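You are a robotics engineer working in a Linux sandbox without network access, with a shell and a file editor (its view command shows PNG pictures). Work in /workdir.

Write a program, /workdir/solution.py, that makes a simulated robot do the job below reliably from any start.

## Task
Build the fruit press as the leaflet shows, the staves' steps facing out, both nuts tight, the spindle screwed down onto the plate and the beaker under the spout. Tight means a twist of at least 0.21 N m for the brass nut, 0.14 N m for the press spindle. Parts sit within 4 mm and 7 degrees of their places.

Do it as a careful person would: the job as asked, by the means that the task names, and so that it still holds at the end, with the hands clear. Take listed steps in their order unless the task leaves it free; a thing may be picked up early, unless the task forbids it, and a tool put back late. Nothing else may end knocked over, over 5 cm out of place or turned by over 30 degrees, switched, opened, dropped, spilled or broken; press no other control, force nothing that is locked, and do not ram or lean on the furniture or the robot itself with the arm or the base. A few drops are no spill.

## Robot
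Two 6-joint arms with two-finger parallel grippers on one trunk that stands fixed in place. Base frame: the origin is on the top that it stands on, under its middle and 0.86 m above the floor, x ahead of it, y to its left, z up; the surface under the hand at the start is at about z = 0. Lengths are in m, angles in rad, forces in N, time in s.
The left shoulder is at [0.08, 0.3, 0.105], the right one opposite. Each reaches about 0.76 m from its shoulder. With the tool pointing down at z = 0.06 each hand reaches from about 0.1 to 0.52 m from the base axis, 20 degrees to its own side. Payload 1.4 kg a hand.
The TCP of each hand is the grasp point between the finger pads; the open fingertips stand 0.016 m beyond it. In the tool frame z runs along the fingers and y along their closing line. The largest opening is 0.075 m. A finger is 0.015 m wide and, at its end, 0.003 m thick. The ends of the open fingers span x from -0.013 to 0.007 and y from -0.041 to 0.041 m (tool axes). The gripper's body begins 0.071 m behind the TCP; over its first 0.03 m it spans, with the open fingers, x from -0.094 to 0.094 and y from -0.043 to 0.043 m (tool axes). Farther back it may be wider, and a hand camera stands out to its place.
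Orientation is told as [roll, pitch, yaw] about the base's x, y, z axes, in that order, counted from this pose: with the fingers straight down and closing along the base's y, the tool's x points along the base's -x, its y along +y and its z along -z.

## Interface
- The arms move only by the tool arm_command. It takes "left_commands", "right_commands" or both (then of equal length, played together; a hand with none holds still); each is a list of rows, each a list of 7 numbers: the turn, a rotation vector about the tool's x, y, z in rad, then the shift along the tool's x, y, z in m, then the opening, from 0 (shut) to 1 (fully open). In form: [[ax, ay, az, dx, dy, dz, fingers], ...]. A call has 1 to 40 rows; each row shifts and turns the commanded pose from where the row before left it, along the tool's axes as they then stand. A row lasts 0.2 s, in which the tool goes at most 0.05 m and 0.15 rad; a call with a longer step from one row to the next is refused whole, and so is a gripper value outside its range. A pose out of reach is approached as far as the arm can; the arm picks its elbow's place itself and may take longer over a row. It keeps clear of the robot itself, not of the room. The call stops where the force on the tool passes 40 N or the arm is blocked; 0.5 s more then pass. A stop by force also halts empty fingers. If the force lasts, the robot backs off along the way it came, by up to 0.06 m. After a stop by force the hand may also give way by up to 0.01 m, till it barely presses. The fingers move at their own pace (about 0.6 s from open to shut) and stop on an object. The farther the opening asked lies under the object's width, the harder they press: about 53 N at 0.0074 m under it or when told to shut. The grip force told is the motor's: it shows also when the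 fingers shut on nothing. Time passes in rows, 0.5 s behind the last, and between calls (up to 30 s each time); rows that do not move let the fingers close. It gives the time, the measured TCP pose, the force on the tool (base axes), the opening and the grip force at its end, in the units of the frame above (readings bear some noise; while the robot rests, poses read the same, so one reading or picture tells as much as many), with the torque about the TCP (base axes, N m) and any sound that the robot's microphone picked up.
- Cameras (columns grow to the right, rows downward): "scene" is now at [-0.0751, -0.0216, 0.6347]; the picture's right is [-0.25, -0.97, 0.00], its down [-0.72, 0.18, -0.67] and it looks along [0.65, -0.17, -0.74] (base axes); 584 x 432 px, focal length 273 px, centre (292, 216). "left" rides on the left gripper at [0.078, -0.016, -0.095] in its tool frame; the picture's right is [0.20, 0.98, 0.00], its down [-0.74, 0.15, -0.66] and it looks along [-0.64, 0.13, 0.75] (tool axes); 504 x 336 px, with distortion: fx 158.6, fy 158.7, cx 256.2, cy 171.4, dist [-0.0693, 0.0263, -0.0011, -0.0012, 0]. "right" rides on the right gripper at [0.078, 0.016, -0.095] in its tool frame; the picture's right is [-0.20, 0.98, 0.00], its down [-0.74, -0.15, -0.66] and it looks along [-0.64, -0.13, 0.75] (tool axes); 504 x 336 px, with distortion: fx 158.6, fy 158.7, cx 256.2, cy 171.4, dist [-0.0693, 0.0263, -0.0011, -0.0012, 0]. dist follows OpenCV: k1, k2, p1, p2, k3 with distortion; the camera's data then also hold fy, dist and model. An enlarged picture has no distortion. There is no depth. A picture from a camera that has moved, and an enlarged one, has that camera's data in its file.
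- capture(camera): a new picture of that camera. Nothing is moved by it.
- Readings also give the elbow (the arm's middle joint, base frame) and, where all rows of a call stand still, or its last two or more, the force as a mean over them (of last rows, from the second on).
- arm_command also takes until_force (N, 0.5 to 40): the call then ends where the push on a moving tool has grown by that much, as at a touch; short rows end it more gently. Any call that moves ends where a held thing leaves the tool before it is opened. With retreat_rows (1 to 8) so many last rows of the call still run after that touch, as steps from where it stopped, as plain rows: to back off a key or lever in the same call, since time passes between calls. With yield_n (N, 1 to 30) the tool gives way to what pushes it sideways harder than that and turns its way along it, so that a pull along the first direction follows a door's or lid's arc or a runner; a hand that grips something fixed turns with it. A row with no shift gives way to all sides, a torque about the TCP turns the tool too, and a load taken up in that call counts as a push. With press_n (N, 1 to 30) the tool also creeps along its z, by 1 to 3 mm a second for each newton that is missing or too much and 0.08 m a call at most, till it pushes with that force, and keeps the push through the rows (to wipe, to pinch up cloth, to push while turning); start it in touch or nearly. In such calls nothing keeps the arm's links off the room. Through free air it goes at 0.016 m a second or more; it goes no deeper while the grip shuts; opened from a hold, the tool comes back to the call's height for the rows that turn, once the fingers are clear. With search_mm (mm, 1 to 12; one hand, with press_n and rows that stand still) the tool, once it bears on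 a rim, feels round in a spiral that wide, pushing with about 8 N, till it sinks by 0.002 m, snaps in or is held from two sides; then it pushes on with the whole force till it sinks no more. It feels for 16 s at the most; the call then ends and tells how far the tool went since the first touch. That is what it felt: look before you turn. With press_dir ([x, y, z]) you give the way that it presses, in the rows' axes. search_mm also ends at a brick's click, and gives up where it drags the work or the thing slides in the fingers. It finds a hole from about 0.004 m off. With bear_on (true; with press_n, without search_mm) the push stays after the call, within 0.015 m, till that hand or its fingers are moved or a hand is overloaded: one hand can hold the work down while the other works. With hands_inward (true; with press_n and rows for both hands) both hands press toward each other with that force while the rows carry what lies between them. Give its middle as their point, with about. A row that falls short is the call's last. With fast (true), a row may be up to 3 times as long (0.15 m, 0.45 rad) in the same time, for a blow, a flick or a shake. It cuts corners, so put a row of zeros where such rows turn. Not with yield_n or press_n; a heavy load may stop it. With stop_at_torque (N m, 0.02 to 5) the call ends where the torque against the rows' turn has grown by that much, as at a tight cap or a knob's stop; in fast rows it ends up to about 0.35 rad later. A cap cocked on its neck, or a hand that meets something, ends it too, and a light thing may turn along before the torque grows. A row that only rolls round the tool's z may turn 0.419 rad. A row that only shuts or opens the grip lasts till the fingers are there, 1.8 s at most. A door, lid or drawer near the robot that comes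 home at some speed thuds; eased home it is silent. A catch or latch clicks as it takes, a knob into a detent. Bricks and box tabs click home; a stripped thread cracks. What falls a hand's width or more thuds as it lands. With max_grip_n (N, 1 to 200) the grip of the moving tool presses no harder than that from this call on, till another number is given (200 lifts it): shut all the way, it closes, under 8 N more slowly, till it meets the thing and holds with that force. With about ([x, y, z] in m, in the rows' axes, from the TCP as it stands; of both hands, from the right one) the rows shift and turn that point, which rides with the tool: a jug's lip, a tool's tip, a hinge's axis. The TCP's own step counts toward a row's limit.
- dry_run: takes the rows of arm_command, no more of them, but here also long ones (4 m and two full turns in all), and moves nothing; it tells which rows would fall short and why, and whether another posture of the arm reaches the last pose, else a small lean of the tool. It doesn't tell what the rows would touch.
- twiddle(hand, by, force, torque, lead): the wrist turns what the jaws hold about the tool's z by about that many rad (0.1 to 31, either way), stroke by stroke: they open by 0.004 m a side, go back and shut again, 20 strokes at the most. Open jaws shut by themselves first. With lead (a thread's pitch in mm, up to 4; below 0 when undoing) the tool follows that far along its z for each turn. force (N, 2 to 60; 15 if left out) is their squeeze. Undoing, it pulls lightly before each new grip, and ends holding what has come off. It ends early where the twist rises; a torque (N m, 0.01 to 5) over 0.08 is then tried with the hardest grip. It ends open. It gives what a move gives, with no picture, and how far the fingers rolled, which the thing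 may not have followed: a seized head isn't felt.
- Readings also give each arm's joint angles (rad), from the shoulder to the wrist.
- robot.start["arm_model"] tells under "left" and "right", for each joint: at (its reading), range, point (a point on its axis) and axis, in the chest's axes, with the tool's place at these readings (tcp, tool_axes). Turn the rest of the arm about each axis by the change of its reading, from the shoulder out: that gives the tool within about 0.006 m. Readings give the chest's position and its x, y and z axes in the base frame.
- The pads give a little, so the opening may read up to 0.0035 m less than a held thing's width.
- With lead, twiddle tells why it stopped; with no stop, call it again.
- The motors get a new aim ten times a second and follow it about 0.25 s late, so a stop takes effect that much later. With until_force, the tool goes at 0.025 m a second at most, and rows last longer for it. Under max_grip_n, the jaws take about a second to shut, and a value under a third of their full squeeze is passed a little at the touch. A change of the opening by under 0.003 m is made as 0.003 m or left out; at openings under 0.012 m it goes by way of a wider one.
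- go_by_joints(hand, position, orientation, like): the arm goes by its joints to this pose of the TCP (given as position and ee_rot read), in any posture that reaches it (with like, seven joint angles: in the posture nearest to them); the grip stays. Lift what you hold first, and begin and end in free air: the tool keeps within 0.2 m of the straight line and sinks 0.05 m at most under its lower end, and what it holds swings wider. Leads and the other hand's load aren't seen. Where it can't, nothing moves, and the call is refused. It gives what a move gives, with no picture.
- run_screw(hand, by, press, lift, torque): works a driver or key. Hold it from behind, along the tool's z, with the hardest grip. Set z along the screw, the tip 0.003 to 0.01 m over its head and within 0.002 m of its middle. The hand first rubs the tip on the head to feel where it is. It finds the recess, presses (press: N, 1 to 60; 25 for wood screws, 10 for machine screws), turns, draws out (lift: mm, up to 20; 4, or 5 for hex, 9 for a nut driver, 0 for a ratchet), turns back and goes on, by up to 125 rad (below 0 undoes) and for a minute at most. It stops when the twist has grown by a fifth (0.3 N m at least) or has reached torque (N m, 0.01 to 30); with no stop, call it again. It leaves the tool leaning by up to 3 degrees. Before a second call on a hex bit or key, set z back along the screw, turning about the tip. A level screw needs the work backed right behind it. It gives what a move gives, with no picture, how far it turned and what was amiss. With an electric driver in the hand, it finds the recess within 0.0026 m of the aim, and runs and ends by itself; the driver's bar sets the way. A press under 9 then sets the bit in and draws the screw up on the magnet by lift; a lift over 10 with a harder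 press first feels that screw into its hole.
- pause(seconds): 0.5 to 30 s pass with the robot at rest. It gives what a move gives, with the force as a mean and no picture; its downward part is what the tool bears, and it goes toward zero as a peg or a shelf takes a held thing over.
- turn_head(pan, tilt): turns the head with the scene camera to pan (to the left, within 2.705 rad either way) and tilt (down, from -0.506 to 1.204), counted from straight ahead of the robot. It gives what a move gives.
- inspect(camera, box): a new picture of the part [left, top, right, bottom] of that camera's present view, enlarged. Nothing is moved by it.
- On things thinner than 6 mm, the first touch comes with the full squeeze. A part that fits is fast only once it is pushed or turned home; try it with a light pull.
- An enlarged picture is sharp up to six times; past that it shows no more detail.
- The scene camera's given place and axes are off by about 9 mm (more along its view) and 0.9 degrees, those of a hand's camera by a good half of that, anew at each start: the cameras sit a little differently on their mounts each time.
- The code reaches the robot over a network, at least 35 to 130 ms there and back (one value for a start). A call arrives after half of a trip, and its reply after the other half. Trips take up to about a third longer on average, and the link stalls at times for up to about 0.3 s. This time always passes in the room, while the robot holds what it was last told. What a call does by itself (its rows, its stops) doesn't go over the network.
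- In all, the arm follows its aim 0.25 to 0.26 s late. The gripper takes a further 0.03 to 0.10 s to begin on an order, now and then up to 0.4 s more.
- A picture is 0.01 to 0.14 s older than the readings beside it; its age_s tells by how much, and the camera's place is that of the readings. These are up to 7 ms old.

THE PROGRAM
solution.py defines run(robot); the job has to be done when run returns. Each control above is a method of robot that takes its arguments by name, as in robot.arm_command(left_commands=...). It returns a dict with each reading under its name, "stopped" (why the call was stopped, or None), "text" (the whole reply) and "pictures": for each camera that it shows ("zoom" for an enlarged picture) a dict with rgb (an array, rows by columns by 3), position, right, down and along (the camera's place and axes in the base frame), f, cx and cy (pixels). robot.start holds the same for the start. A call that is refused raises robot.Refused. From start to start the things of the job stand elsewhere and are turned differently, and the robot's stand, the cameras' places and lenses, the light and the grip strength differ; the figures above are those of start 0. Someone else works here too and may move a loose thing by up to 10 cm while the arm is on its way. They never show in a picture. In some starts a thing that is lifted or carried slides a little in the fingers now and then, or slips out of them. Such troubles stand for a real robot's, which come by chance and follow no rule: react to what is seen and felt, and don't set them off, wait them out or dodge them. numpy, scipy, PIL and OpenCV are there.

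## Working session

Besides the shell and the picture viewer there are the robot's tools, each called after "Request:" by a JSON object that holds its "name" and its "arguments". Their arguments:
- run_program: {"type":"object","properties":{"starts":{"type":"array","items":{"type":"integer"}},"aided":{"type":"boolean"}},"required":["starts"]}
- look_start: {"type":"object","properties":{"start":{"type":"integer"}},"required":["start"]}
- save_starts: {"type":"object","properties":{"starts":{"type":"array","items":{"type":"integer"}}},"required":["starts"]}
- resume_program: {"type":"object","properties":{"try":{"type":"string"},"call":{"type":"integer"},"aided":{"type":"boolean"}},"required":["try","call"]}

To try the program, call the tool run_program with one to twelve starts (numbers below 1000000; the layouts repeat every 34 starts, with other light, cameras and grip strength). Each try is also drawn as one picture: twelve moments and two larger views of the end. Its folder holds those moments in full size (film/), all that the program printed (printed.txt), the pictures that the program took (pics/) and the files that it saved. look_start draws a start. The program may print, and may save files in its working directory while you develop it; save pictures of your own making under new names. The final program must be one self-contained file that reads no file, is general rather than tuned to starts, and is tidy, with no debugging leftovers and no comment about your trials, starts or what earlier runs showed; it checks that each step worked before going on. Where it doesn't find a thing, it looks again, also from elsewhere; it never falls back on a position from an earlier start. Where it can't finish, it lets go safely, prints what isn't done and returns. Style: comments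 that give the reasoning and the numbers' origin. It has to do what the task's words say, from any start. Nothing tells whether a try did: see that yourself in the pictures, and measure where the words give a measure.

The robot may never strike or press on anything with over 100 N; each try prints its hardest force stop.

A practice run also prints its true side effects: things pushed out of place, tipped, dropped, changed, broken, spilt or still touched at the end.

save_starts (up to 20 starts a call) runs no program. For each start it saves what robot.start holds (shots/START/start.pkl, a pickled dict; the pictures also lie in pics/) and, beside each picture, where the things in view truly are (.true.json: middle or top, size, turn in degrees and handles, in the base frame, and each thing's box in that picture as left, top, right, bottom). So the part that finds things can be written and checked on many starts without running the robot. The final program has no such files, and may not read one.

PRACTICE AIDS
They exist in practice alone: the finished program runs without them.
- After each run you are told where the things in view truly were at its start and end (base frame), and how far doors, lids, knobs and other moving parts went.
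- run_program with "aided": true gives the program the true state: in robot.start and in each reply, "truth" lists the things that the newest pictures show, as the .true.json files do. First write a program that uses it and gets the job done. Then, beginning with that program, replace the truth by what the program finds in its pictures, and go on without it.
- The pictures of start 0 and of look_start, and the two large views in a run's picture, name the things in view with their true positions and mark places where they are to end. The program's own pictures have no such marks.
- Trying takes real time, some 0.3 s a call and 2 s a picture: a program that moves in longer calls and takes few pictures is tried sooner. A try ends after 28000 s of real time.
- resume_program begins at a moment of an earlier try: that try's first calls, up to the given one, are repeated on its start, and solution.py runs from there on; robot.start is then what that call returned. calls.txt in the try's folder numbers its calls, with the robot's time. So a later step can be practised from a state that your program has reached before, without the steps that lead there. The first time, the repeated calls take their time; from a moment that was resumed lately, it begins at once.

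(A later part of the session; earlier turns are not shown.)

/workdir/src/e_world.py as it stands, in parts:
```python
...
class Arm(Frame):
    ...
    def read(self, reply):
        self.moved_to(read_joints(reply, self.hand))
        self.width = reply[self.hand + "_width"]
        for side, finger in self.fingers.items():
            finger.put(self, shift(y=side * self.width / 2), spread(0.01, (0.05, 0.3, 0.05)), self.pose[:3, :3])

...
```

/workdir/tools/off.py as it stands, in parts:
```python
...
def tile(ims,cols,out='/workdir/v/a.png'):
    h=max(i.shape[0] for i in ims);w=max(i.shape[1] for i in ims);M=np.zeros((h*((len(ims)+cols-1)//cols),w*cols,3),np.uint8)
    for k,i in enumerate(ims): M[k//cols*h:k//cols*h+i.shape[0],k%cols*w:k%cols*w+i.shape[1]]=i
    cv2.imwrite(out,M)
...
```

```bash
cd /workdir && cat src/h_eyes.py src/i_plan.py
```

```text
# ---------------------------------------------------------------- looking

def cloud(centre, radius):
    """Points spread through a cube."""
    return centre + radius * np.array(list(itertools.product((-1, 0, 1), repeat=3)))


class Eyes(Motion):
    def __init__(self, robot):
        super().__init__(robot)
        self.lost, self.seats = [], {}

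    def picture(self, name, box):
        picture = self.robot.inspect(camera=name, box=[int(v) for v in box])["pictures"]["zoom"]
        if name in self.arms:
            arm = self.arms[name]
            arm.moved_to(inverse(name, camera_pose(picture) @ inv(arm.mount)))
        return View(picture, self.cameras[name])

    def in_sight(self, points, eyes, ignored):
        """For each eye, which of the points no solid hides."""
        seen = np.ones((len(eyes), len(points)), bool)
        for shape, T in [solid for frame in self.belief.frames if frame not in ignored for solid in frame.solids()]:
            local = apply(inv(T), points)
            seen &= [~shape.hides(local, eye) for eye in apply(inv(T), eyes)]
        return seen

    def box_around(self, name, points, things):
        """The part of a camera's picture that holds the points; None where it sees few of them."""
        lens, camera = self.robot.start["pictures"][name], self.cameras[name].pose
        size = np.array(lens["rgb"].shape[1::-1])
        points = np.r_[points, (points + points.mean(0)) / 2]
        local = apply(inv(camera), points)
        flat = local[:, :2] / np.maximum(local[:, 2:], 0.001)
        k1, k2 = lens.get("dist", (0, 0))[:2]
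        r2 = (flat ** 2).sum(1, keepdims=True)
        uv = flat * (1 + k1 * r2 + k2 * r2 ** 2) * lens["f"] + [lens["cx"], lens["cy"]]
        seen = (r2[:, 0] < 3.5) & ((uv > 0) & (uv < size)).all(1) & self.in_sight(points, [camera[:3, 3]], things)[0]
        if seen.mean() < 0.2:
            return None
        low, high = uv[r2[:, 0] < 5].min(0).clip(0, size), uv[r2[:, 0] < 5].max(0).clip(0, size)
        half = size / 2 * np.clip(((high - low + 6) / size).max(), 1 / 6, 1)
        middle = np.clip((low + high) / 2, half, size - half)
        return np.rint(np.r_[middle - half, middle + half])

    def views_of(self, points, things, names=None):
        boxes = {name: self.box_around(name, points, things) for name in names or self.cameras}
        return [self.picture(name, box) for name, box in boxes.items() if box is not None]

    def unsettle(self, thing, times):
        """Allow for a thing's having been pushed a little, or having slid between the fingers."""
        if isinstance(thing.parent, Arm):
            pinch = thing.parent.pose @ PINCH
            thing.loosen(times * spread((0.6, 2.5, 0.6), (1.5, 0.3, 1.5)), pinch[:3, :3], pinch[:3, 3])
        else:
            thing.loosen(times * (level(1, 3) if thing in self.fixed else spread((1, 1, 2), (2.5, 2.5, 1))))

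    def trace(self, views, thing):
        """Lay a thing's outline roughly onto the views, farther afield if need be; gives how well it fits."""
        before, best = self.belief.saved(), (-1.0, None)
        for times in (0, 1, 3):
            self.unsettle(thing, times)
            for arm in self.arms.values():
                arm.strain(min(3 * times, 4))
            # What is hidden from all the views is taken to be where it should.
            support = self.belief.fit(views, [thing], 0.05).get(thing, (1, 0))[0] - 0.05 * np.sqrt(times)
            if support > best[0] and (times < 3 or self.has_room(thing)):
                best = support, self.belief.saved()
            self.belief.restore(before)
            if best[0] > WELL_SEEN:
                break
        self.belief.restore(best[1])
        return best[0]

    def confirm(self, views, wanted, others=()):
        """Fit the things to the views. Gives those of the wanted that are not where they should be;
        if there are any, nothing is learnt."""
        before = self.belief.saved()
        missing = [thing for thing in wanted if self.trace(views, thing) < SEEN]
        if missing:
            self.belief.restore(before)
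        else:
            self.belief.fit(views, [*wanted, *others])
        return missing

    def watch(self, wanted, points, names=None):
        """Look closely at the points, to place the wanted things and their neighbours exactly."""
        middle = points.mean(0)
        others = [thing for thing in self.belief.frames if isinstance(thing, Thing) and thing.found
                  and thing not in wanted and thing.roughness < 2
                  and norm(thing.corners().mean(0) - middle) < thing.shape.radius() + 0.05]
        missing = self.confirm(self.views_of(points, wanted, names), wanted, others)
        if missing:
            wider = np.concatenate([points] + [thing.corners() for thing in missing])
            missing = self.confirm(self.views_of(middle + 1.3 * (wider - middle), wanted), wanted, others)
        if missing:
            self.lost += missing
            raise Trouble("the %s is not where it should be" % missing[0].name)

    def lookouts(self, arm, point, near, far, margin, slant=1.0):
        """Clear postures in which the hand's camera sees the point beyond its fingertips."""
        rng, count = self.belief.rng, 2500
        heading, roll = rng.uniform(-np.pi, np.pi, (2, count))
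        eyes = (shift(*point) @ rot_z(heading) @ rot_y(rng.uniform(0.1, slant, count)) @ FINGERS_DOWN @ rot_z(roll)
                @ pose(place=-UP * rng.uniform(near, far, (count, 1))) @ rot_y(rng.uniform(0.2, 0.35, count)))
        postures = arm.posture_for(eyes @ shift(*-arm.mount[:3, 3]))
        postures = postures[(freedom(postures) > 0.12) & (postures[:, 1] > PARK[1]) & (abs(postures[:, 0]) < 1.4)][:80]
        if not len(postures):
            return postures
        return postures[self.room(arm, postures, arm.width, self.obstacles(arm), margin, True) >= margin]

    def attend(self, arm, point, near=0.15):
        """Bring an idle hand's camera to where it sees the point from another side than the head does."""
        postures = self.lookouts(arm, point, near, near + 0.15, 0.045, 1.45)
        if len(postures):
            eyes = (arm.frames_at(postures)[6] @ arm.mount)[:, :3, 3]
            seen = self.in_sight(cloud(point, 0.015), eyes, [arm, *arm.fingers.values()]).mean(1)
            across = norm(np.cross(unit(eyes - point), unit(self.head.pose[:3, 3] - point)), axis=1)
            self.travel(arm, postures[(seen ** 2 * across / np.sqrt(norm(eyes - point, axis=1))).argmax()], 0.03)

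    def survey(self):
        """Raise both arms out of the head's view and find the stand, the mats and what is racked on them."""
        for arm in self.arms.values():
            raised = np.array([arm.posture[0], -0.2, 1.7, 1.2, np.pi / 2, 0])
            self.send(arm, self.paced(arm, [arm.posture, raised, PARK]))
        self.take_in(self.robot.turn_head(pan=0.0, tilt=0.95))
        picture = self.robot.capture(camera="scene")["pictures"]["scene"]
        told = camera_pose(picture)
        self.head.put(None, told, spread(1.2, (8, 8, 14)), told[:3, :3])
        if not self.find_stand(View(picture, self.head)):
            raise Trouble("the stand is not to be seen")
        views = self.sweep(apply(self.stand.pose, cloud((-0.06, 0, 0.04), np.array([0.21, 0.43, 0.04]))))
        self.find_mats(views)
        return views

    def sweep(self, points):
        """Overlapping pictures of the head's camera, enlarged four times, that cover the points."""
        box, tile = self.box_around("scene", points, self.belief.frames), np.array([146, 108])
        low, high = box[:2], np.maximum(box[2:] - tile, 0)
        counts = np.ceil((high - low).clip(0) / (tile - 28)).astype(int) + 1
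        corners = itertools.product(*(np.linspace(b, min(a, b), n) for a, b, n in zip(low, high, counts)))
        return [self.picture("scene", np.r_[corner, corner + tile]) for corner in map(np.array, corners)]

    def calibrate(self, arm):
        """Learn the errors of the arm and its camera by looking at the stand from unlike postures."""
        ring = apply(self.stand.pose, cloud((0, 0, RING_TOP * MM), np.array([0.08, 0.08, 0.03])))
        nearby = [part for part in self.parts if part.found and part.roughness == 1
                  and (inv(self.stand.pose) @ part.pose)[1, 3] * SIDE[arm.hand] > 0]
        visited, good = [PARK], 0
        for _ in range(12):
            margin = 0.035 if good > 1 else 0.07
            postures = self.lookouts(arm, ring.mean(0), 0.2, 0.36, margin)
            novelty = cdist(postures * [2, 2, 2, 1.5, 1.5, 0.8], np.array(visited) * [2, 2, 2, 1.5, 1.5, 0.8])
            visited.append(postures[(novelty.min(1) - 0.35 * novelty[:, -1]).argmax()])
            arm.opening = (0.02, 0.05)[good % 2]
            self.travel(arm, visited[-1], margin)
            if not self.confirm(self.views_of(cloud(ring.mean(0), 0.09) if good < 2 else ring, self.belief.frames,
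                                              [arm.hand]), [self.stand]):
                good += 1
                if good < 6:
                    things, points = nearby, np.concatenate([part.corners() for part in nearby])
                else:
                    things, points = list(arm.fingers.values()), cloud(arm.pose[:3, 3], 0.03)
                self.confirm(self.views_of(points, things, [arm.hand]), [], things)
                if good == 7:
                    return
        raise Trouble("the %s hand's camera does not make out the stand" % arm.hand)

    def review(self, wanted):
        """See that what is loose still lies where it did, and find again what does not."""
        loose = [thing for thing in self.fixed + self.parts
                 if thing not in self.seats and not isinstance(thing.parent, Arm)]
        known = [thing for thing in loose if thing.found]
        views = self.views_of(np.concatenate([thing.corners() for thing in known]), self.belief.frames, ["scene"])
        before = self.belief.saved()
        support = self.belief.fit(views, known)
        self.belief.restore(before)
        for thing in known:
            if thing in self.lost or support.get(thing, (1, 0))[0] < SEEN:
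                views = self.views_of(cloud(thing.corners().mean(0), thing.shape.radius()), [thing])
                if self.confirm(views, [thing]) if views else thing in self.lost:
                    self.find(thing)
        self.lost = []
        if not any(thing.found for thing in wanted):
            self.find(wanted[0])

    def find(self, thing):
        for arm in self.arms.values():
            self.park(arm)
        area = apply(self.stand.pose, cloud((-0.06, 0, 0.04), np.array([0.21, 0.43, 0.04])))
        if thing in self.fixed or self.search(thing, self.sweep(area), area.min(0), area.max(0), RESTS[thing.name]) < SEEN:
            raise KeyError("the %s is not to be found" % thing.name)


# ---------------------------------------------------------------- choosing how to carry a part

# A grip is the tool's pose in the part's axes, the part's width there and a liking from 0 to 1.
# A place is the list of poses that a part passes on its way in: the first in free air, the last at rest.
Grip = collections.namedtuple("Grip", "tool width liking")
Move = collections.namedtuple("Move", "score arm grip place home")
# The fingers come in by so much wider than the part, and from so high; they leave with less to spare.
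SPARE, HOVER, RELEASE = 15 * MM, 25 * MM, 8 * MM


def grips(point, headings, tilts, best_tilt, width, liking=1.0):
    """Grips at a point (mm). The fingers lean from straight down toward a heading (degrees), and
    close across it. The hand's camera hangs under them, or rides on top where the tilt is negative."""
    return [Grip(shift(*np.multiply(point, MM)) @ rot_z(heading * DEG) @ rot_y(-tilt * DEG) @ FINGERS_DOWN @ inv(PINCH),
                 width * MM, liking / (1 + ((tilt - best_tilt) / 50) ** 2)) for heading in headings for tilt in tilts]


# The wrist cannot point straight down at the press's height, so all grips are tilted.
GRIPS = {
    "stave": (grips((3, 0, 73), (90, -90), [*range(-30, 65, 5), -90, -60, -45, 80, 100, 120], 28, 8.7)
              + grips((2, 0, 72), (0, 180), range(-30, 61, 10), 30, 23.8, 0.5)
              + grips((-3, 0, 50), (0,), range(40, 141, 10), 60, 23.8, 0.3)
              + grips((3, 0, 50), (180,), range(40, 141, 10), 60, 23.8, 0.3)
              + grips((-3, 0, 50), (180,), range(-120, -29, 15), -45, 23.8, 0.3)
              + grips((3, 0, 50), (0,), range(-120, -29, 15), -45, 23.8, 0.3)),
    "hoop": grips((0, 69, 8), (90, -90), range(-40, 56, 5), 25, 7.6),
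    "sieve": grips((0, 39.9, 76), (0, 180), range(10, 81, 10), 35, 3.4),
    "plate": grips((0, 0, 28), (0,), range(10, 81, 5), 30, 22),
    "beam": ([grip for y, liking in ((0, 1.0), (14, 0.9), (28, 0.8), (50, 0.5))
              for grip in grips((0, y, 9), (90, -90), range(10, 66, 5), 40, 28.4, liking)]
             + grips((0, 0, 26.5), range(0, 180, 15), range(30, 51, 5), 35, 24.2, 0.4)),
    "nut": grips((0, 0, 11), (0,), range(10, 101, 5), 40, 28.2),
    "spindle": (grips((0, 0, 80), (30,), range(-120, 121, 10), 60, 46) + grips((0, 0, 80), (0,), range(-120, 121, 10), 60, 50, 0.8)),
    "beaker": grips((0, 0, 32), (0,), range(0, 61, 10), 30, 54) + grips((0, 25.4, 35), (0, 180), range(0, 51, 10), 25, 3.2, 0.6),
}


def from_above(T, height=HOVER):
    return np.stack([shift(z=height) @ T, T], -3)


class Planner(Eyes):
    def ease(self, arm, thing, places, table, spare):
        """For each place, each of the thing's alike turns and each grip of the table: from 0, where
        the arm cannot do it, to the grip's liking, where joints and fingers have room to spare."""
        tools = np.moveaxis(places[:, :, None, None] @ thing.alike[:, None] @ np.array([g.tool for g in table]), 1, 3)
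        postures = arm.posture_for(tools)
        widths, likings = np.array([grip[1:] for grip in table]).T
        score, obstacles = np.zeros(tools.shape[:3]), self.obstacles(arm, [thing], True)
        for width in set(widths):
            ok = (freedom(postures).min(-1) > 0) & (widths == width)
            if ok.any():
                free = freedom(arm.readings_at(postures[ok])).min(-1)
                room = np.concatenate([self.room(arm, some, width + spare, obstacles, 4 * MM) for some in np.array_split(
                    postures[ok].reshape(-1, 6), 1 + ok.sum() // 200)]).reshape(len(free), -1).min(-1)
                score[ok] = (1 - np.exp((0.04 - free).clip(None, 0) / 0.12)) * np.sqrt(room.clip(0) / (4 * MM))
                # Reaching far across is disliked, and so is a posture that has failed before.
                first = postures[ok][:, 0]
                score[ok] *= (1 - 0.4 * (first[:, 0] - 0.7).clip(0)) * 0.2 ** (cdist(first, arm.barred) < 0.25).sum(1)
        return score * likings

    def holds(self, thing):
        """For each arm the grips by which it has the thing or could take it, liked as they are easy."""
        if isinstance(thing.parent, Arm):
            return {thing.parent: [Grip(inv(thing.value), thing.parent.width, 1.0)]}
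        table, holds = GRIPS[thing.name], {}
        for arm in self.arms.values():
            ease = self.ease(arm, thing, from_above(thing.pose)[None], table, SPARE)[0].T
            holds[arm] = [Grip(thing.alike[e.argmax()] @ grip.tool, grip.width, e.max())
                          for grip, e in zip(table, ease) if e.any()]
        return holds

    def best_move(self, thing, holds, places, worth=None):
        """The easiest move to one of the places; those with a worth are stops on the way."""
        best = Move(0.0, None, None, None, False)
        for arm, table in holds.items():
            if table and len(places):
                score = self.ease(arm, thing, places, table, RELEASE if worth is None else SPARE)
                score *= 1 if worth is None else worth[:, None, None]
                p, a, g = np.unravel_index(score.argmax(), score.shape)
                if score.max() > best.score:
                    best = Move(score.max(), arm, table[g], places[p] @ thing.alike[a], worth is None)
        return best

    def spots(self, thing):
        """Free, flat places where the thing can be set down, upright or the way it last lay."""
        rng, height_at, count = self.belief.rng, self.heights(thing), 2500
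        downs = [down for down, _ in RESTS[thing.name]]
        last = max(downs, key=lambda down: (thing.alike[:, :3, :3] @ down @ thing.down).max())
        skin, obstacles = thing.shape.skin()[::4], self.obstacles(self.arms["left"], [thing])[:-1]
        spots = []
        for down in {downs[0], downs[0] if thing.round else last}:
            lying = resting(down) @ shift(*-thing.shape.middle())
            corners = np.concatenate([apply(lying, solid.corners) for solid in thing.shape.solids])
            footprint = np.mgrid[-1:1:9j, -1:1:9j, 0:1].reshape(3, -1).T * (abs(corners).max(0) + 8 * MM)
            floors = pose(place=rng.uniform((0.14, -0.42, 0), (0.46, 0.42, 0), (count, 3))) @ rot_z(rng.uniform(0, 7, count))
            ground = height_at(footprint @ np.swapaxes(floors[:, :3, :3], 1, 2) + floors[:, None, :3, 3])
            floors[:, 2, 3] = ground[:, 0] - corners[:, 2].min()
            poses = floors[(np.ptp(ground, axis=1) < MM) & (ground[:, 0] < (BOARD_TOP + 1) * MM)][:500] @ lying
            clear = clearance(moved_balls(shift(z=0.02) @ poses, skin), obstacles, 0.012) >= 0.012 if len(poses) else []
            spots += list(poses[clear][:max(240 // len(thing.alike), 25)])
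        return from_above(np.reshape(spots, (-1, 4, 4)))

    def onward(self, thing, spots, places):
        """For each spot, how easily the thing then goes on to one of the places."""
        worth = np.zeros(len(spots))
        for arm in self.arms.values() if len(spots) and len(places) else ():
            ease = self.ease(arm, thing, places, GRIPS[thing.name], RELEASE).max((0, 1))
            table = [GRIPS[thing.name][i]._replace(liking=ease[i]) for i in np.argsort(-ease)[:12] if ease[i] > 0]
            if table:
                worth = np.maximum(worth, self.ease(arm, thing, spots, table, SPARE).max((1, 2)))
        return worth

    def plan(self, things, places):
        """Which of the things to move next, and how: straight to one of the places or, where that is
        awkward, to a spot from which another grip or the other arm does better."""
        holds = {thing: self.holds(thing) for thing in things}
        moves = {thing: self.best_move(thing, holds[thing], places) for thing in things}
        chosen = max(things, key=lambda thing: moves[thing].score)
        if moves[chosen].score > 0.2:
            return chosen, moves[chosen]
        # The detour is spent on the one that is least likely to go straight anywhere else.
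        likings = {thing: [grip.liking for table in holds[thing].values() for grip in table] for thing in things}
        thing = max(things, key=lambda thing: (min(max(likings[thing], default=0), 0.25), -sum(likings[thing])))
        spots = self.spots(thing)
        for _ in range(2):
            worth = self.onward(thing, spots, places)
            relay = self.best_move(thing, holds[thing], spots[worth > 0], worth[worth > 0])
            if moves[chosen].score > 0.3 * relay.score:
                return chosen, moves[chosen]
            if relay.score > 0:
                return thing, relay
            places = spots[worth > 0.3 * worth.max(initial=0)][:40]
        raise Trouble("no grip takes the %s to its place" % thing.name)
```

```bash
cd /workdir && cat src/j_hands.py src/k_job.py exp/m2.py tools/dev.py tools/build.py tools/off.py tools/t18.py tools/mock.py tools/t14.py
```

```text
# ---------------------------------------------------------------- picking and placing

# Going down, the loaded joints keep sliding, so nearly the whole sideways miss can be made up.
STEER = np.array([0.5, 0.5, 0.5, 0.9, 0.9, 1.0])
ABOVE = 18 * MM


class Hands(Planner):
    def pick(self, arm, thing, grip):
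        def tool(height):
            return shift(z=height) @ thing.pose @ grip.tool

        self.park(self.other(arm))
        self.rise(arm)
        arm.opening = grip.width + SPARE
        self.travel(arm, arm.posture_for(tool(HOVER)))
        self.unsettle(thing, 0.3)
        self.watch([thing], thing.corners(), ["scene", arm.hand])
        for height in (HOVER, 0.015, 0.007) if norm(self.miss(arm, tool(0))[3:5]) > 5 * MM else (0.015, 0.007):
            self.slide(arm, tool(height), PINCH, gain=STEER)
        self.watch([thing], thing.corners(), [arm.hand])
        self.slide(arm, tool(0.5 * MM), PINCH, gain=STEER)
        self.settle(arm, tool(0), PINCH, 1.2 * MM)
        self.shut(arm, thing, grip.width)
        thing.down, arm.held = -thing.pose[2, :3], thing
        # The pads centre and square the part; along them it stays where it was.
        slip = gap(PINCH, inv(arm.pose) @ tool(0) @ PINCH) * [0, 1, 0, 1, 0, 1]
        thing.put(arm, nudged(PINCH, slip) @ inv(grip.tool @ PINCH), spread(0.8, 0.4))
        self.slide(arm, shift(z=HOVER) @ arm.pose, stride=0.01)
        self.check_hold(arm)

    def shut(self, arm, thing, width, force=200):
        self.send(arm, [0.0], max_grip_n=force)
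        if not -6 * MM < arm.width - width < 3.5 * MM or arm.width < 0.8 * MM:
            raise Trouble("the fingers missed the %s" % thing.name)

    def check_hold(self, arm):
        thing = arm.held
        if arm.width < 0.8 * MM:
            raise Trouble("the %s has slipped out" % thing.name)
        self.unsettle(thing, 1)
        self.watch([thing], thing.corners(), ["scene", arm.hand])

    def let_go(self, arm, parent, spare):
        thing = arm.held
        thing.hand_to(parent)
        arm.held = None
        self.unsettle(thing, 0.7)
        self.send(arm, [arm.width + spare + MM])
        arm.strain(2)
        self.rise(arm)

    def set_down(self, arm, place):
        thing = arm.held
        self.travel(arm, arm.posture_for(place[0] @ inv(thing.value)))
        self.check_hold(arm)
        for height in (0.016, 0.009, 0.004):
            self.slide(arm, shift(z=height) @ place[-1] @ inv(thing.value), thing.value, gain=STEER)
        self.settle(arm, shift(z=0.004) @ place[-1] @ inv(thing.value), thing.value, 3 * MM)
        behind = 0.0
        for _ in range(6):
            behind += self.sink(arm, shift(z=-3 * MM), PINCH, 2 * MM)
            if behind > 3.5 * MM:
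                break
        self.let_go(arm, None, SPARE)
        self.watch([thing], thing.corners(), ["scene", arm.hand])

    def watch_joint(self, arm, point, slip):
        """Place the held thing and the stand exactly, around the point where they are to meet."""
        thing = arm.held
        if arm.width < 0.8 * MM:
            raise Trouble("the %s has slipped out" % thing.name)
        self.unsettle(thing, slip)
        self.watch([self.stand, thing], np.r_[thing.corners(), cloud((thing.pose @ point)[:3, 3] - 0.01 * UP, 0.022)])

    def insert(self, arm, path, point, depth, tolerance):
        """Put a point of the held thing that deep into its opening. path(h) is the thing's pose in
        the stand's axes while the point is h above the opening's mouth."""
        thing = arm.held

        def tool(h):
            return self.stand.pose @ path(h) @ inv(thing.value)

        def height():
            return -self.miss(arm, tool(0), thing.value @ point)[5]

        def down(by, stride, swing=0.0):
            return self.sink(arm, tool(height() - by) @ inv(tool(height())), thing.value @ point, stride, swing)

        caught = -min(3 * MM, 0.6 * depth)
        for attempt in range(9):
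            if height() > caught:
                # Should the pictures mislead, later attempts try a little to each side.
                aside = shift(*polar(1.2 * MM * (attempt > 1), 137 * attempt))
                for h in (11 * MM, 6.5 * MM):
                    self.slide(arm, aside @ tool(h), thing.value @ point, gain=STEER)
                self.watch_joint(arm, point, 0.2)
                self.slide(arm, aside @ tool(3 * MM), thing.value @ point, gain=STEER)
                self.settle(arm, aside @ tool(2.5 * MM), thing.value @ point, tolerance)
                down(height() + min(depth, 6 * MM), 2 * MM)
            if height() > caught or attempt:
                down(min(depth + height() + MM, 8 * MM), 4 * MM, 6 * MM * (height() > caught))
            for _ in range(6):
                rest = depth + height()
                if height() > caught or rest < 0.5 * MM or down(min(rest + 3 * MM, 0.016), 4 * MM) > 6 * MM:
                    break
            arm.strain(3)
            self.unsettle(self.stand, 0.15)
            self.watch_joint(arm, point, 0.6)
            if height() < min(caught, 1.8 * MM - depth):
                return
            if height() < caught:
                down((10 + 3 * attempt) * MM, 4 * MM, 6 * MM)
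        raise Trouble("the %s does not go in" % thing.name)


# ---------------------------------------------------------------- the job

HOOP_SEAT = shift(z=(SLOT_FLOOR + STEP_HEIGHT) * MM) @ rot_z(np.pi / 2)
SIEVE_SEAT, PLATE_SEAT = shift(z=RING_TOP * MM), shift(z=(RING_TOP + MASH_HEIGHT) * MM)
BEAM_SEAT, BEAKER_SEAT = shift(z=POST_TOP * MM), shift(BEAKER_X * MM, 0, BOARD_TOP * MM)
STAVE_TOP, SIEVE_TOP = (SLOT_FLOOR + STAVE_HEIGHT) * MM, (RING_TOP + 82) * MM


class Job(Hands):
    def sits(self, thing, seat):
        """Whether it is safely within the 4 mm and 7 degrees that the task allows."""
        T, middle = inv(self.stand.pose @ seat) @ thing.pose, thing.shape.middle()
        turned = lean_of(T) if thing.round else norm(turn_of((T @ thing.alike)[:, :3, :3]), axis=1).min()
        return thing.found and norm(apply(T, middle) - middle) < 3.5 * MM and turned < 6 * DEG

    def recover(self):
        """After a mishap: note what has been dropped, and free the fingers that carry nothing."""
        for arm in self.arms.values():
            if arm.held and (arm.width < 0.8 * MM or arm.held in self.lost):
                self.lost.append(arm.held)
                arm.held.hand_to(None)
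                arm.held = None
            if not arm.held and arm.opening <= arm.width - 3 * MM:
                self.send(arm, [arm.width + SPARE])
            self.rise(arm)

    def install(self, things, seat, ways, put_in):
        """Bring one of the things to its seat, which is given in the stand's axes. Each of the ways
        lists poses in the seat's axes that must be within reach; put_in goes on from the first."""
        trouble = None
        for _ in range(8):
            try:
                if trouble:
                    self.recover()
                held = [thing for thing in things if isinstance(thing.parent, Arm)]
                if not held:
                    self.review(things)
                    for thing in things:
                        if self.sits(thing, seat):
                            thing.hand_to(self.stand)
                            self.seats[thing] = seat
                            return
                trouble, places = None, self.stand.pose @ seat @ np.array(ways)
                thing, move = self.plan(held or [thing for thing in things if thing.found], places)
                if not held:
                    self.pick(move.arm, thing, move.grip)
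                    thing, move = self.plan([thing], places)
                if move.home:
                    self.park(self.other(move.arm))
                    self.travel(move.arm, move.arm.posture_for(move.place[0] @ inv(thing.value)))
                    put_in(move.arm, seat @ inv(places[0, -1]) @ move.place[-1])
                    self.let_go(move.arm, self.stand, RELEASE)
                    self.watch([self.stand, thing], thing.corners(), ["scene", move.arm.hand])
                else:
                    self.set_down(move.arm, move.place)
            except Trouble as error:
                trouble = error
        raise trouble or Trouble("the %s does not come to sit in its place" % things[0].name)

    def lower_in(self, things, seat, mouth, tolerance):
        """Install a part that goes straight down into an opening, whose mouth is at that height."""
        depth = mouth - seat[2, 3]

        def put_in(arm, goal):
            self.watch_joint(arm, np.eye(4), 1)
            self.insert(arm, lambda h: shift(z=depth + h) @ goal, np.eye(4), depth, tolerance)

        self.install(things, seat, [[shift(z=depth + ABOVE), np.eye(4)]], put_in)

    def fit_staves(self):
        # From far to near, so that those already in hide the next slot from neither camera.
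        for slot in (4, 5, 3, 6, 7, 2, 8, 1, 9, 0)[len(self.seats):]:
            self.lower_in([stave for stave in self.staves if stave not in self.seats], slot_pose(slot),
                          RING_TOP * MM, 0.5 * MM)

    def fit_hoop(self):
        self.lower_in([self.hoop], HOOP_SEAT, STAVE_TOP, MM)

    def fit_sieve(self):
        self.lower_in([self.sieve], SIEVE_SEAT, STAVE_TOP, MM)

    def fit_plate(self):
        self.lower_in([self.plate], PLATE_SEAT, SIEVE_TOP, MM)

    def fit_beam(self):
        """It goes on aslant, one hole at a time: the first stud then is a pivot for finding the second."""
        depth, first_in = (STUD_TOP - POST_TOP) * MM, 5 * MM

        def put_in(arm, goal):
            end = np.sign((inv(self.stand.pose @ goal) @ arm.pose @ PINCH)[1, 3])
            near, far = shift(y=end * POST_Y * MM), shift(y=-end * POST_Y * MM)

            def slanted(near_height, far_height):
                slope = -end * (far_height - near_height) / (2 * POST_Y * MM)
                return goal @ near @ shift(z=depth + near_height) @ rot_x(slope) @ inv(near)

            self.attend(self.other(arm), apply(self.stand.pose, UP * STUD_TOP * MM), 0.18)
            self.watch_joint(arm, near, 1)
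            self.insert(arm, lambda h: slanted(h, h + 2.4 * first_in), near, first_in, 0.5 * MM)
            self.insert(arm, lambda h: slanted(min(h, -first_in), h), far, depth, 0.5 * MM)

        self.install([self.beam], BEAM_SEAT, [[shift(z=depth + ABOVE), np.eye(4)]], put_in)

    def set_beaker(self):
        """The spout is too low to lift it over the guide, so it slides in from the open end."""
        def put_in(arm, goal):
            def tool(back, height):
                return self.stand.pose @ shift(-back, 0, height) @ goal @ inv(self.beaker.value)

            self.watch_joint(arm, np.eye(4), 1)
            for height in (0.012, 0.005):
                self.slide(arm, tool(0.04, height), self.beaker.value, gain=STEER)
            self.watch_joint(arm, np.eye(4), 0.2)
            for back in (0.028, 0.016, 0.006, 0.001):
                self.slide(arm, tool(back, 0.003), self.beaker.value, 0.006, STEER)
            self.settle(arm, tool(0.0005, 0.003), self.beaker.value, 1.2 * MM)
            self.sink(arm, shift(z=-6 * MM), PINCH, 2 * MM)

        self.install([self.beaker], BEAKER_SEAT, [[shift(-0.04, 0, 0.025), shift(-0.04), np.eye(4)]], put_in)



def which(robot):
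    import glob
    for f in glob.glob('/workdir/shots/*/start.pkl'):
        if np.allclose(_pk.load(open(f, 'rb'))['pictures']['scene']['position'], robot.start['pictures']['scene']['position']): return int(f.split('/')[-2])
def run(robot):
    j = begin(Job, robot); k = which(robot)
    V = j.survey(); j.confirm(V, [], [j.stand])
    for t in [j.sieve, j.plate, j.beaker, j.spindle]:
        c = j.mats[t is not j.beaker].corners(); note(t.name, j.search(t, V, c.min(0) - .1, c.max(0) + .05, RESTS[t.name][:1]))
    j.spindle.found = False
    del V
    L, R = j.arms.values()
    for arm in (R, L):
        j.calibrate(arm); note(arm.value / DEG, gap(arm.mount, arm.camera.value) * U, (j.stand.pose @ shift(-.0425))[:3, 3] * 1e3)
        if arm is R:
            for x, y in ((-.17, .05), (-.17, -.09), (-.04, -.09), (-.04, .05)):
                p = apply(j.mats[1].pose, (x, y, .02)); Q = j.lookouts(R, p, .24, .3, .04, .6)
                if len(Q):
                    j.travel(R, Q[norm(Q - R.posture, axis=1).argmin()], .04)
                    j.confirm(j.views_of(cloud(p, np.array([.09, .09, .01])), j.belief.frames, ['right']), [], [j.beam, j.sieve, j.plate, j.stand])
            j.park(R); j.anchor(R); j.send(R, [R.aim])
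            j.confirm([j.picture('right', (0, 0, 504, 336))], [], [j.stand])
    mark('calibrated')
    if k in (0, 1, 2, 3, 4, 5):
        j.fit_staves(); j.fit_hoop()
    else:
        for step in (j.fit_sieve, j.fit_plate, j.fit_beam, j.set_beaker):
            try: step()
            except Trouble as e: print(e); break


# ---- practice only: logging, overlays, saved states
import pickle as _pk, time as _time, os as _o
np.set_printoptions(precision=1, suppress=True, linewidth=220)
cv2.setNumThreads(1)
U = np.array([1 / DEG] * 3 + [1000] * 3)
_T0 = _time.time()
_J = []
def note(*a):
    j = _J[0]
    with open('log.txt', 'a') as f: print('%d %.0f/%.0f/%.0f' % (j.robot.calls, j.reply['time'], _time.time() - _T0, _time.process_time()), *a, file=f)
def overlay(B, v, things):
    im = cv2.convertScaleAbs(v.rgb[..., ::-1], alpha=1.1)
    for o, _, t in B.belief.sights([v], things, 0):
        for u in np.rint(o.uv).astype(int): im[u[1], u[0]] = (0, 0, 255) if t.name != 'stand' else (255, 0, 255)
    return im
def state_of(j):
    F = j.belief.frames
    def enc(v):
        if isinstance(v, Frame): return ('F', F.index(v))
        if isinstance(v, list): return ('L', [enc(x) for x in v])
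        if isinstance(v, dict): return ('D', [(enc(k), enc(x)) for k, x in v.items()])
        return ('V', v)
    keep = 'down barred slack value parent found readings torques width aim opening held seat'.split()
    return dict(P=j.belief.P.copy(), calls=j.robot.calls, frames=[{k: enc(getattr(f, k)) for k in keep if hasattr(f, k)} for f in F],
                job={k: enc(getattr(j, k)) for k in ('lost', 'seats')})
def set_state(j, s):
    F = j.belief.frames
    def dec(v): return F[v[1]] if v[0] == 'F' else [dec(x) for x in v[1]] if v[0] == 'L' else {dec(k): dec(x) for k, x in v[1]} if v[0] == 'D' else v[1]
    j.belief.P = s['P'].copy()
    for f, d in zip(F, s['frames']):
        for k, v in d.items(): setattr(f, k, dec(v))
    for k, v in s['job'].items(): setattr(j, k, dec(v))
def mark(name):
    j = _J[0]; j.take_in(j.robot.pause(seconds=0.5)); note('MARK', name)
    _pk.dump(state_of(j), open('state_%d.pkl' % j.robot.calls, 'wb'))
def begin(cls, robot):
    """A fresh job, or the saved one when resuming."""
    if RESUME and robot.start['time'] > 1:
        now = robot.start; d = _o.path.dirname(RESUME)
        robot.start = _pk.load(open(d + '/start.pkl', 'rb')); j = cls(robot); s = _pk.load(open(RESUME, 'rb'))
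        set_state(j, s); robot.calls = s['calls']; j.take_in(now)
    else: j = cls(robot)
    _pk.dump(robot.start, open('start.pkl', 'wb')); _J[:] = [j]
    return j
def wrap(cls, name):
    def deco(f):
        old = getattr(cls, name); setattr(cls, name, lambda self, *a, **k: f(old, self, *a, **k))
    return deco
@wrap(Eyes, 'picture')
def _(old, self, name, box):
    v = old(self, name, box); v.call, v.name = self.robot.calls, name
    return v
@wrap(Belief, 'fit')
def _(old, self, views, things, *a, **k):
    self.last = old(self, views, things, *a, **k)
    return self.last
@wrap(Eyes, 'confirm')
def _(old, self, views, wanted, others=(), **k):
    if not _J: return old(self, views, wanted, others, **k)
    cam = views[-1].camera if views else self.head
    T = [inv(cam.pose) @ t.pose for t in wanted]
    if views and KEEP_LOOKS:
        s = state_of(self); s['P'] = s['P'].astype('f8'); F = self.belief.frames
        s.update(views=[(v.call, v.name) for v in views], wanted=[F.index(t) for t in wanted], others=[F.index(t) for t in others])
        _pk.dump(s, open('look_%04d.pkl' % views[-1].call, 'wb'))
    r = old(self, views, wanted, others, **k)
    note('look', ''.join(v.name[0] for v in views), 'MISSING' if r else '', ' '.join('%s %.2f/%d' % (t.name, *s) for t, s in self.belief.last.items() if t in wanted),
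         '|', ' '.join('%.2f' % s[0] for t, s in self.belief.last.items() if t not in wanted), *[gap(cam.pose @ A, t.pose) * U for A, t in zip(T, wanted)])
    if views and OVERLAYS:
        ims = [overlay(self, v, [*wanted, *others]) for v in views]; h = max(i.shape[0] for i in ims)
        cv2.imwrite('o_%04d.jpg' % views[-1].call, np.hstack([np.pad(i, ((0, h - i.shape[0]), (0, 0), (0, 0))) for i in ims]), [1, 93])
    return r
@wrap(Motion, 'send')
def _(old, self, arm, aims, **o):
    q0 = arm.readings; r = ''
    try: return old(self, arm, aims, **o)
    except Stopped as e: r = str(e)[:300]; raise
    finally:
        R = self.reply; h = arm.hand
        extra = [l for l in R['text'].split('\n') if not l.startswith(('time', 'left_', 'right_', 'chest', 'head')) and 'joints allow' not in l]
        if _J:
            import sys; f = sys._getframe(2); who = f.f_code.co_name + '<' + f.f_back.f_code.co_name
            p = (inv(self.stand.pose) @ (arm.held.pose if arm.held else arm.pose @ PINCH))[:3, 3]
            note(' ', h[0], who, len(aims), {k: (np.round(v, 2).tolist()) for k, v in o.items() if k != 'press_dir'} or '', 'at', p * 1e3, 'lead', gap(forward(h, arm.readings), arm.aim) * U, 'F', R[h + '_force'], 'M', R[h + '_wrist_torque'], 'w %.1f' % (arm.width * 1e3), R[h + '_gripper_force'], r, ' '.join(extra)[:300] if not r else '')
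            with open('sends.txt', 'a') as f: print(self.robot.calls, SIDE[h], int(bool(arm.held)), *np.r_[q0, arm.readings, inverse(h, arm.aim), R[h + '_wrist_torque'], R[h + '_force']].round(5), file=f)
@wrap(Motion, 'slide')
def _(old, self, arm, tool, point=np.eye(4), *a, **k):
    old(self, arm, tool, point, *a, **k); note('     miss', self.miss(arm, tool, point) * U)
@wrap(Motion, 'sink')
def _(old, self, arm, *a):
    r = old(self, arm, *a); note('   SINK', np.r_[a[0][2, 3], a[2:]] * 1e3, 'behind %.1f' % (r * 1e3)); return r
@wrap(Planner, 'plan')
def _(old, self, things, places):
    t, m = old(self, things, places); z = m.grip.tool[:3, 2]
    note('PLAN', t.name, self.parts.index(t), m.arm.hand, 'score %.2f' % m.score, 'home' if m.home else 'spot %s' % (m.place[-1][:3, 3] * 1e3), 'w %.0f tilt %.0f' % (m.grip.width * 1e3, np.arccos(-z[2]) / DEG), (m.grip.tool @ PINCH)[:3, 3] * 1e3)
    return t, m
@wrap(Hands, 'watch_joint')
def _(old, self, arm, point, slip):
    old(self, arm, point, slip); t = arm.held; T = inv(self.stand.pose @ self.goal) @ t.pose @ point
    note('JOINT', slip, t.name, np.r_[T[:2, 2], yaw_of(T), T[:3, 3]] * U, 'pinch', (inv(t.value) @ PINCH)[:3, 3] * 1e3)
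@wrap(Job, 'install')
def _(old, self, things, seat, *a):
    self.goal = seat; t0 = _time.time(); _N.clear(); old(self, things, seat, *a); t = list(self.seats)[-1]; T = inv(seat) @ t.value
    note('SEAT', t.name, np.r_[T[:2, 2], yaw_of(T), T[:3, 3]] * U); print(t.name[:3], '%ds' % (_time.time() - t0), ''.join(_N), end='; '); mark(t.name)
_N = []
def _count(cls, name, letter):
    wrap(cls, name)(lambda old, self, *a, **k: (_N.append(letter), old(self, *a, **k))[1])
_count(Hands, 'pick', 'P'); _count(Hands, 'set_down', 'D'); _count(Hands, 'watch_joint', '.'); _count(Eyes, 'find', 'F')
@wrap(Trouble, '__init__')
def _(old, self, *a):
    old(self, *a)
    if _J: note('TROUBLE', *a); _N.append('!')
@wrap(Motion, 'would_fall_short')
def _(old, self, arm, aims):
    r = old(self, arm, aims); note('   DRY', repr(self.robot.last['text'])[:400]); return r
"""build.py main.py [LIMIT] [resume state file]: dev build with logging + watchdog; 'final' as main gives the clean file."""
import sys,glob
src=''.join(open(f).read() for f in sorted(glob.glob('/workdir/src/[a-z]_*.py')))
if sys.argv[1]=='final': out=src.rstrip()+'\n'
else:
    head="import os\nfor _k in ('OMP_NUM_THREADS','OPENBLAS_NUM_THREADS'): os.environ[_k]='1'\n"
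    conf="\nLIMIT,STALL,RESUME,OVERLAYS,KEEP_LOOKS=%s,240,%r,True,True\n"%(sys.argv[2],sys.argv[3] if sys.argv[3:] else None)
    out=head+src+conf+open('/workdir/tools/dev.py').read()+open(sys.argv[1]).read()+open('/workdir/tools/watchdog.py').read()
compile(out,'s','exec');open('/workdir/solution.py','w').write(out)
import sys,glob,json,pickle,time,types
for f in sorted(glob.glob('/workdir/src/[a-z]_*.py')): exec(compile(open(f).read(),f,'exec'))
np.set_printoptions(precision=1,suppress=True,linewidth=200)
def pic(f): return dict({k:np.array(v) for k,v in json.load(open(f[:-3]+'json')).items()},rgb=cv2.imread(f)[...,::-1])
def start(k): return types.SimpleNamespace(start=pickle.load(open(f'/workdir/shots/{k}/start.pkl','rb')))
def truth(k): return [t for c in('scene','left','right') for t in json.load(open(f'/workdir/shots/{k}/pics/000_{c}.true.json'))['things']]
def draw(B,v,s=1,gain=1.2,things=None):
    im=cv2.resize(cv2.convertScaleAbs(v.rgb[...,::-1],alpha=gain),None,fx=s,fy=s,interpolation=cv2.INTER_CUBIC)
    for o,_,t in B.belief.sights([v],things or [t for t in B.fixed+B.parts if t.found],0):
        for u in (o.uv+.5)*s-.5: cv2.circle(im,tuple(np.rint(u*8).astype(int)),6,(0,0,255),-1,cv2.LINE_AA,3)
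    return im
def tile(ims,cols,out='/workdir/v/a.png'):
    h=max(i.shape[0] for i in ims);w=max(i.shape[1] for i in ims);M=np.zeros((h*((len(ims)+cols-1)//cols),w*cols,3),np.uint8)
    for k,i in enumerate(ims): M[k//cols*h:k//cols*h+i.shape[0],k%cols*w:k%cols*w+i.shape[1]]=i
    cv2.imwrite(out,M)
def rect(V,F,lim,s,grid=10):
    x,y=np.meshgrid(np.arange(lim[0],lim[1],1/s),np.arange(lim[3],lim[2],-1/s));o=0
    for v in V:
        X=apply(inv(v.camera.pose)@F,np.stack([x,y,0*x],-1)*MM);uv=v.pixels(X).astype('f4');o=np.where(v.holds(X,1)[...,None],cv2.remap(v.rgb,uv[...,0],uv[...,1],cv2.INTER_CUBIC),o)
    o=o[...,::-1].clip(0,255).astype('u1');g=o.copy()
    for a in range(-1000,1000,grid):
        c=(255,255,0) if a%(5*grid) else (0,0,255);u,w=int((a-lim[0])*s),int((lim[3]-a)*s);cv2.line(g,(u,0),(u,9999),c);cv2.line(g,(0,w),(9999,w),c)
        if a%(grid*(1 if grid*s>=30 else 5))==0:
            for im in(o,g): cv2.putText(im,str(a),(u-8,10),0,.33,(0,255,255));cv2.putText(im,str(a),(0,w+3),0,.33,(0,255,255))
    return cv2.addWeighted(o,.75,g,.25,0)
_d=open('/workdir/tools/dev.py').read();exec(_d[_d.index('def state_of'):_d.index('def mark')])
U=np.array([1/DEG]*3+[1e3]*3)
def job(d): return globals().get('Job',Eyes)(types.SimpleNamespace(start=pickle.load(open(d+'/start.pkl','rb'))))
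def look(j,d,n):
    s=pickle.load(open(d+'/look_%04d.pkl'%n,'rb'));set_state(j,s);F=j.belief.frames
    return [View(pic(pics(d)[c]),j.cameras[name]) for c,name in s['views']],[F[i] for i in s['wanted']],[F[i] for i in s['others']]
def looks(d): return [int(f[-8:-4]) for f in sorted(glob.glob(d+'/look_*.pkl'))]
@functools.lru_cache(50)
def pics(d):
    C=[int(l.split()[0]) for l in open(d+'/calls.txt') if 'inspect' in l or 'capture' in l]
    F=sorted([f for f in glob.glob(d+'/pics/*.png') if '/000_' not in f],key=lambda f:int(f.split('/')[-1].split('_')[0]))
    return dict(zip(C[::-1],F[::-1]))
from off import *
KS=[0,1,3,4,5,6,7,10,11,12,13,14]
def overview(k):
    d=f'/workdir/runs/011_start{k}';j=job(d);out=[]
    for n in looks(d)[:22]:
        s=pickle.load(open(d+'/look_%04d.pkl'%n,'rb'))
        if len(s['others'])==4 and j.belief.frames[s['others'][3]] is j.stand: out.append(n)
    return j,d,out
if __name__=='__main__':
    ims=[]
    for k in map(int,sys.argv[1:]):
        j,d,N=overview(k);V=look(j,d,looks(d)[0])[0];ims.append(rect(V,j.mats[1].pose@shift(z=.02)@rot_z(-np.pi/2),(-200,200,-320,80),.84,1000))
        for n in N[1:3]: ims.append(look(j,d,n)[0][0].rgb[...,::-1].astype('u1'))
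    tile([np.hstack(ims[i:i+3]) for i in range(0,len(ims),3)],1)
"""Runs solution.py against a crude stand-in to catch plain errors (pictures are blank; fits are faked)."""
import sys,os,pickle,types,numpy as np,time
os.makedirs('/tmp/mock',exist_ok=True);os.chdir('/tmp/mock');os.system('rm -f /tmp/mock/*')
S={};exec(compile(open('/workdir/solution.py').read(),'/workdir/solution.py','exec'),S);globals().update({k:v for k,v in S.items() if k[:2]!='__'})
k=int(sys.argv[1])
sys.path.insert(0,'/workdir/tools');import t1
B,V,d=t1.survey(k,False);wide=t1.pic([f for f in sorted(t1.glob.glob(d+'/pics/*.png')) if '/000_' not in f][0])
class R:
    class Refused(Exception): pass
    def __init__(s):
        s.start=pickle.load(open(f'/workdir/shots/{k}/start.pkl','rb'));s.T={h:read_pose(s.start,h) for h in SIDE};s.w={h:.075 for h in SIDE};s.t=0
    def reply(s):
        r=dict(s.start,text='',time=s.t,pictures={})
        for h,T in s.T.items():
            q=inverse(h,T);r.update({h+'_position':T[:3,3],h+'_ee_rot':Rotation.from_matrix((T@FINGERS_DOWN)[:3,:3]).as_euler('xyz'),h+'_joint angles':np.insert(q,2,0),h+'_width':s.w[h],h+'_mean force':[0,0,0]})
        return r
    def arm_command(s,**o):
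        for h in SIDE:
            rows=o.get(h+'_commands',[]);assert len(rows)<=40
            for r in rows:
                assert norm(r[:3])<=.15 and norm(r[3:6])<=.05 and 0<=r[6]<=1,r
                s.T[h]=s.T[h]@pose(turn(r[:3]),r[3:6]);s.w[h]=r[6]*.075 or s.least;s.t+=.2
                if joint_room(inverse(h,s.T[h]))<0: print('LIMIT',inverse(h,s.T[h]))
        s.t+=.5;return s.reply()
    def pause(s,**o): return s.reply()
    turn_head=dry_run=pause
    def capture(s,**o): return dict(pictures=dict(scene=wide))
    def inspect(s,camera,box):
        if camera=='scene': p=wide
        else:
            p=dict(s.start['pictures'][camera]);C=s.T[camera]@inv(read_pose(s.start,camera))@camera_pose(p);p.update(position=C[:3,3],right=C[:3,0],down=C[:3,1],along=C[:3,2])
        H,W=p['rgb'].shape[:2];assert 0<=box[0]<box[2]<=W and 0<=box[1]<box[3]<=H,box;z=W/(box[2]-box[0]);im=np.zeros((H,W,3),'f4')
        p=dict(p,f=p['f']*z,cx=(p['cx']-box[0])*z,cy=(p['cy']-box[1])*z)
        if camera=='scene':
            u,v=np.meshgrid(np.arange(W),np.arange(H));X=np.stack([(u-p['cx']+.5)/p['f'],(v-p['cy']+.5)/p['f'],0*u+1],-1)
            for w in V: im=np.where(w.holds(X,1)[...,None],w.colours(w.pixels(X)),im)
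        return dict(pictures=dict(zoom=dict(p,rgb=im)))
S['Eyes'].confirm=lambda *a,**k:[]
def shut(j,arm,thing,width,force=0):
    j.robot._r.least=width-.001;j.send(arm,[0.0])
S['Hands'].shut=shut
t0=time.time();S['_run'](S['_Robot'](R()));print(time.time()-t0)
from off import *
KS=[0,1,2,3,4,5,6,7,8,10,11,12,13,14,15]
def setup(k):
    j=Job(start(k));th=truth(k);T={t['name'].split()[1]:t for t in th};z=spread(0,0)
    P=lambda n:shift(*T[n]['centre'][:2],T[n]['foot_top_z'][0])@rot_z((T[n]['yaw']+90)*DEG)
    for a in j.arms.values(): a.moved_to(PARK)
    sv=np.unique([t['centre'] for t in th if t['name']=='oak stave'],axis=0);L=shift(*sv.mean(0)[:2])@rot_z((T['stave']['yaw']+90)*DEG)
    j.mats[0].put(None,L,z);j.mats[1].put(None,P('beam')@shift(-.0335,0,-.022),z);j.stand.put(None,P('stand')@shift(.0425),z)
    for n in 'hoop sieve plate beam beaker'.split(): getattr(j,n).put(None,P(n),z)
    for i,s in enumerate(j.staves): s.put(None,L@shift((i//5-.5)*.067,(2-i%5)*.052,.012),z)
    return j
def build(j):
    for t,T in [(s,slot_pose(i)) for i,s in enumerate(j.staves)]+[(j.hoop,HOOP_SEAT),(j.sieve,SIEVE_SEAT),(j.plate,PLATE_SEAT)]: t.put(j.stand,T,spread(0,0))
f=lambda e:''.join('.123456789#'[int(np.ceil(x*10))] for x in e)
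if __name__=='__main__':
  for k in KS:
    j=setup(k);build(j);print(k,j.stand.pose[:2,3]*1e3,round(yaw_of(j.stand.pose)/DEG),j.beam.pose[:2,3]*1e3)
    tl=range(10,70,10)
    G=[grips((0,y,9),(90,),tl,40,28.4) for y in(-50,-28,28)]+[grips((0,0,26),(h,),tl,40,24) for h in range(0,180,15)]
    for n,T,h in(('rack',j.beam.pose,.025),('seat',j.stand.pose@BEAM_SEAT,.045)):
        o=[]
        for a in j.arms.values():
            E=[j.ease(a,j.beam,from_above(T,h)[None],g,SPARE)[0].max(0) for g in G];o.append(' '.join(map(f,E[:3]+[np.max(E[3:],0)])))
        print('  ',n,' | '.join(o))
```

```bash
cd /workdir && cat tools/watchdog.py tools/lg tools/ed.py; cd tools && python - <<'E'
s=open('t18.py').read().replace("tile([np.hstack(ims[i:i+3]) for i in range(0,len(ims),3)],1)","tile(ims,3)")
open('t18.py','w').write(s)
E
timeout 300 python t18.py 0 1 3 4
```

```text
# ---- practice only: ends a try that stalls or overruns
import threading as _th, ctypes as _ct, time as _tm, traceback as _tb, os as _os
class Overdue(BaseException): pass
class _Robot:
    def __init__(s,r): s._r=r;s.calls=0;s.beat=_tm.time();s.last=None
    def __getattr__(s,n):
        a=getattr(s._r,n)
        if n in('start','Refused'): return a
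        def f(**k):
            s.beat=_tm.time()+200
            try: r=a(**k)
            finally: s.beat=_tm.time()
            s.calls+=1;s.last=r
            return r
        return f
_run=run
def run(robot):
    R=_Robot(robot);t0=_tm.time();me=_th.get_ident();done=_th.Event()
    def dog():
        n=0
        while not done.wait(2):
            if _tm.time()-t0>LIMIT or _tm.time()-R.beat>STALL:
                n+=1
                if n%8==1: _ct.pythonapi.PyThreadState_SetAsyncExc(_ct.c_ulong(me),_ct.py_object(Overdue))
                if n>60: _os._exit(1)
    _th.Thread(target=dog,daemon=True).start()
    try: _run(R)
    except Overdue: print('WATCHDOG',round(_tm.time()-t0),'')
    except Exception: open('crash.txt','w').write(_tb.format_exc());print('CRASH',_tb.format_exc()[-100:])
    finally: done.set()
#!/bin/bash
# lg RUN START from to [width] [grep]
awk -v a=$3 -v b=$4 '$1>=a&&$1<=b' /workdir/runs/$1_start$2/log.txt | grep -v " miss " | grep -E "${6:-.}" | sed 's/ lead .* F / F /; s/ M \[[^]]*\]//; s/  */ /g; s/ [0-9]*\/[0-9]*\/[0-9]* / /; s/<_//; s/, / /g' | cut -c1-${5:-150}
def sub(f,a,b,n=1):
    f='/workdir/'+f;s=open(f).read(); assert a in s,(f,a); open(f,'w').write(s.replace(a,b,n))
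def cut(f,a,b,new=''):
    """replace from a up to (not including) b"""
    f='/workdir/'+f;s=open(f).read(); i=s.index(a); j=s.index(b,i) if b else len(s); open(f,'w').write(s[:i]+new+s[j:])
```

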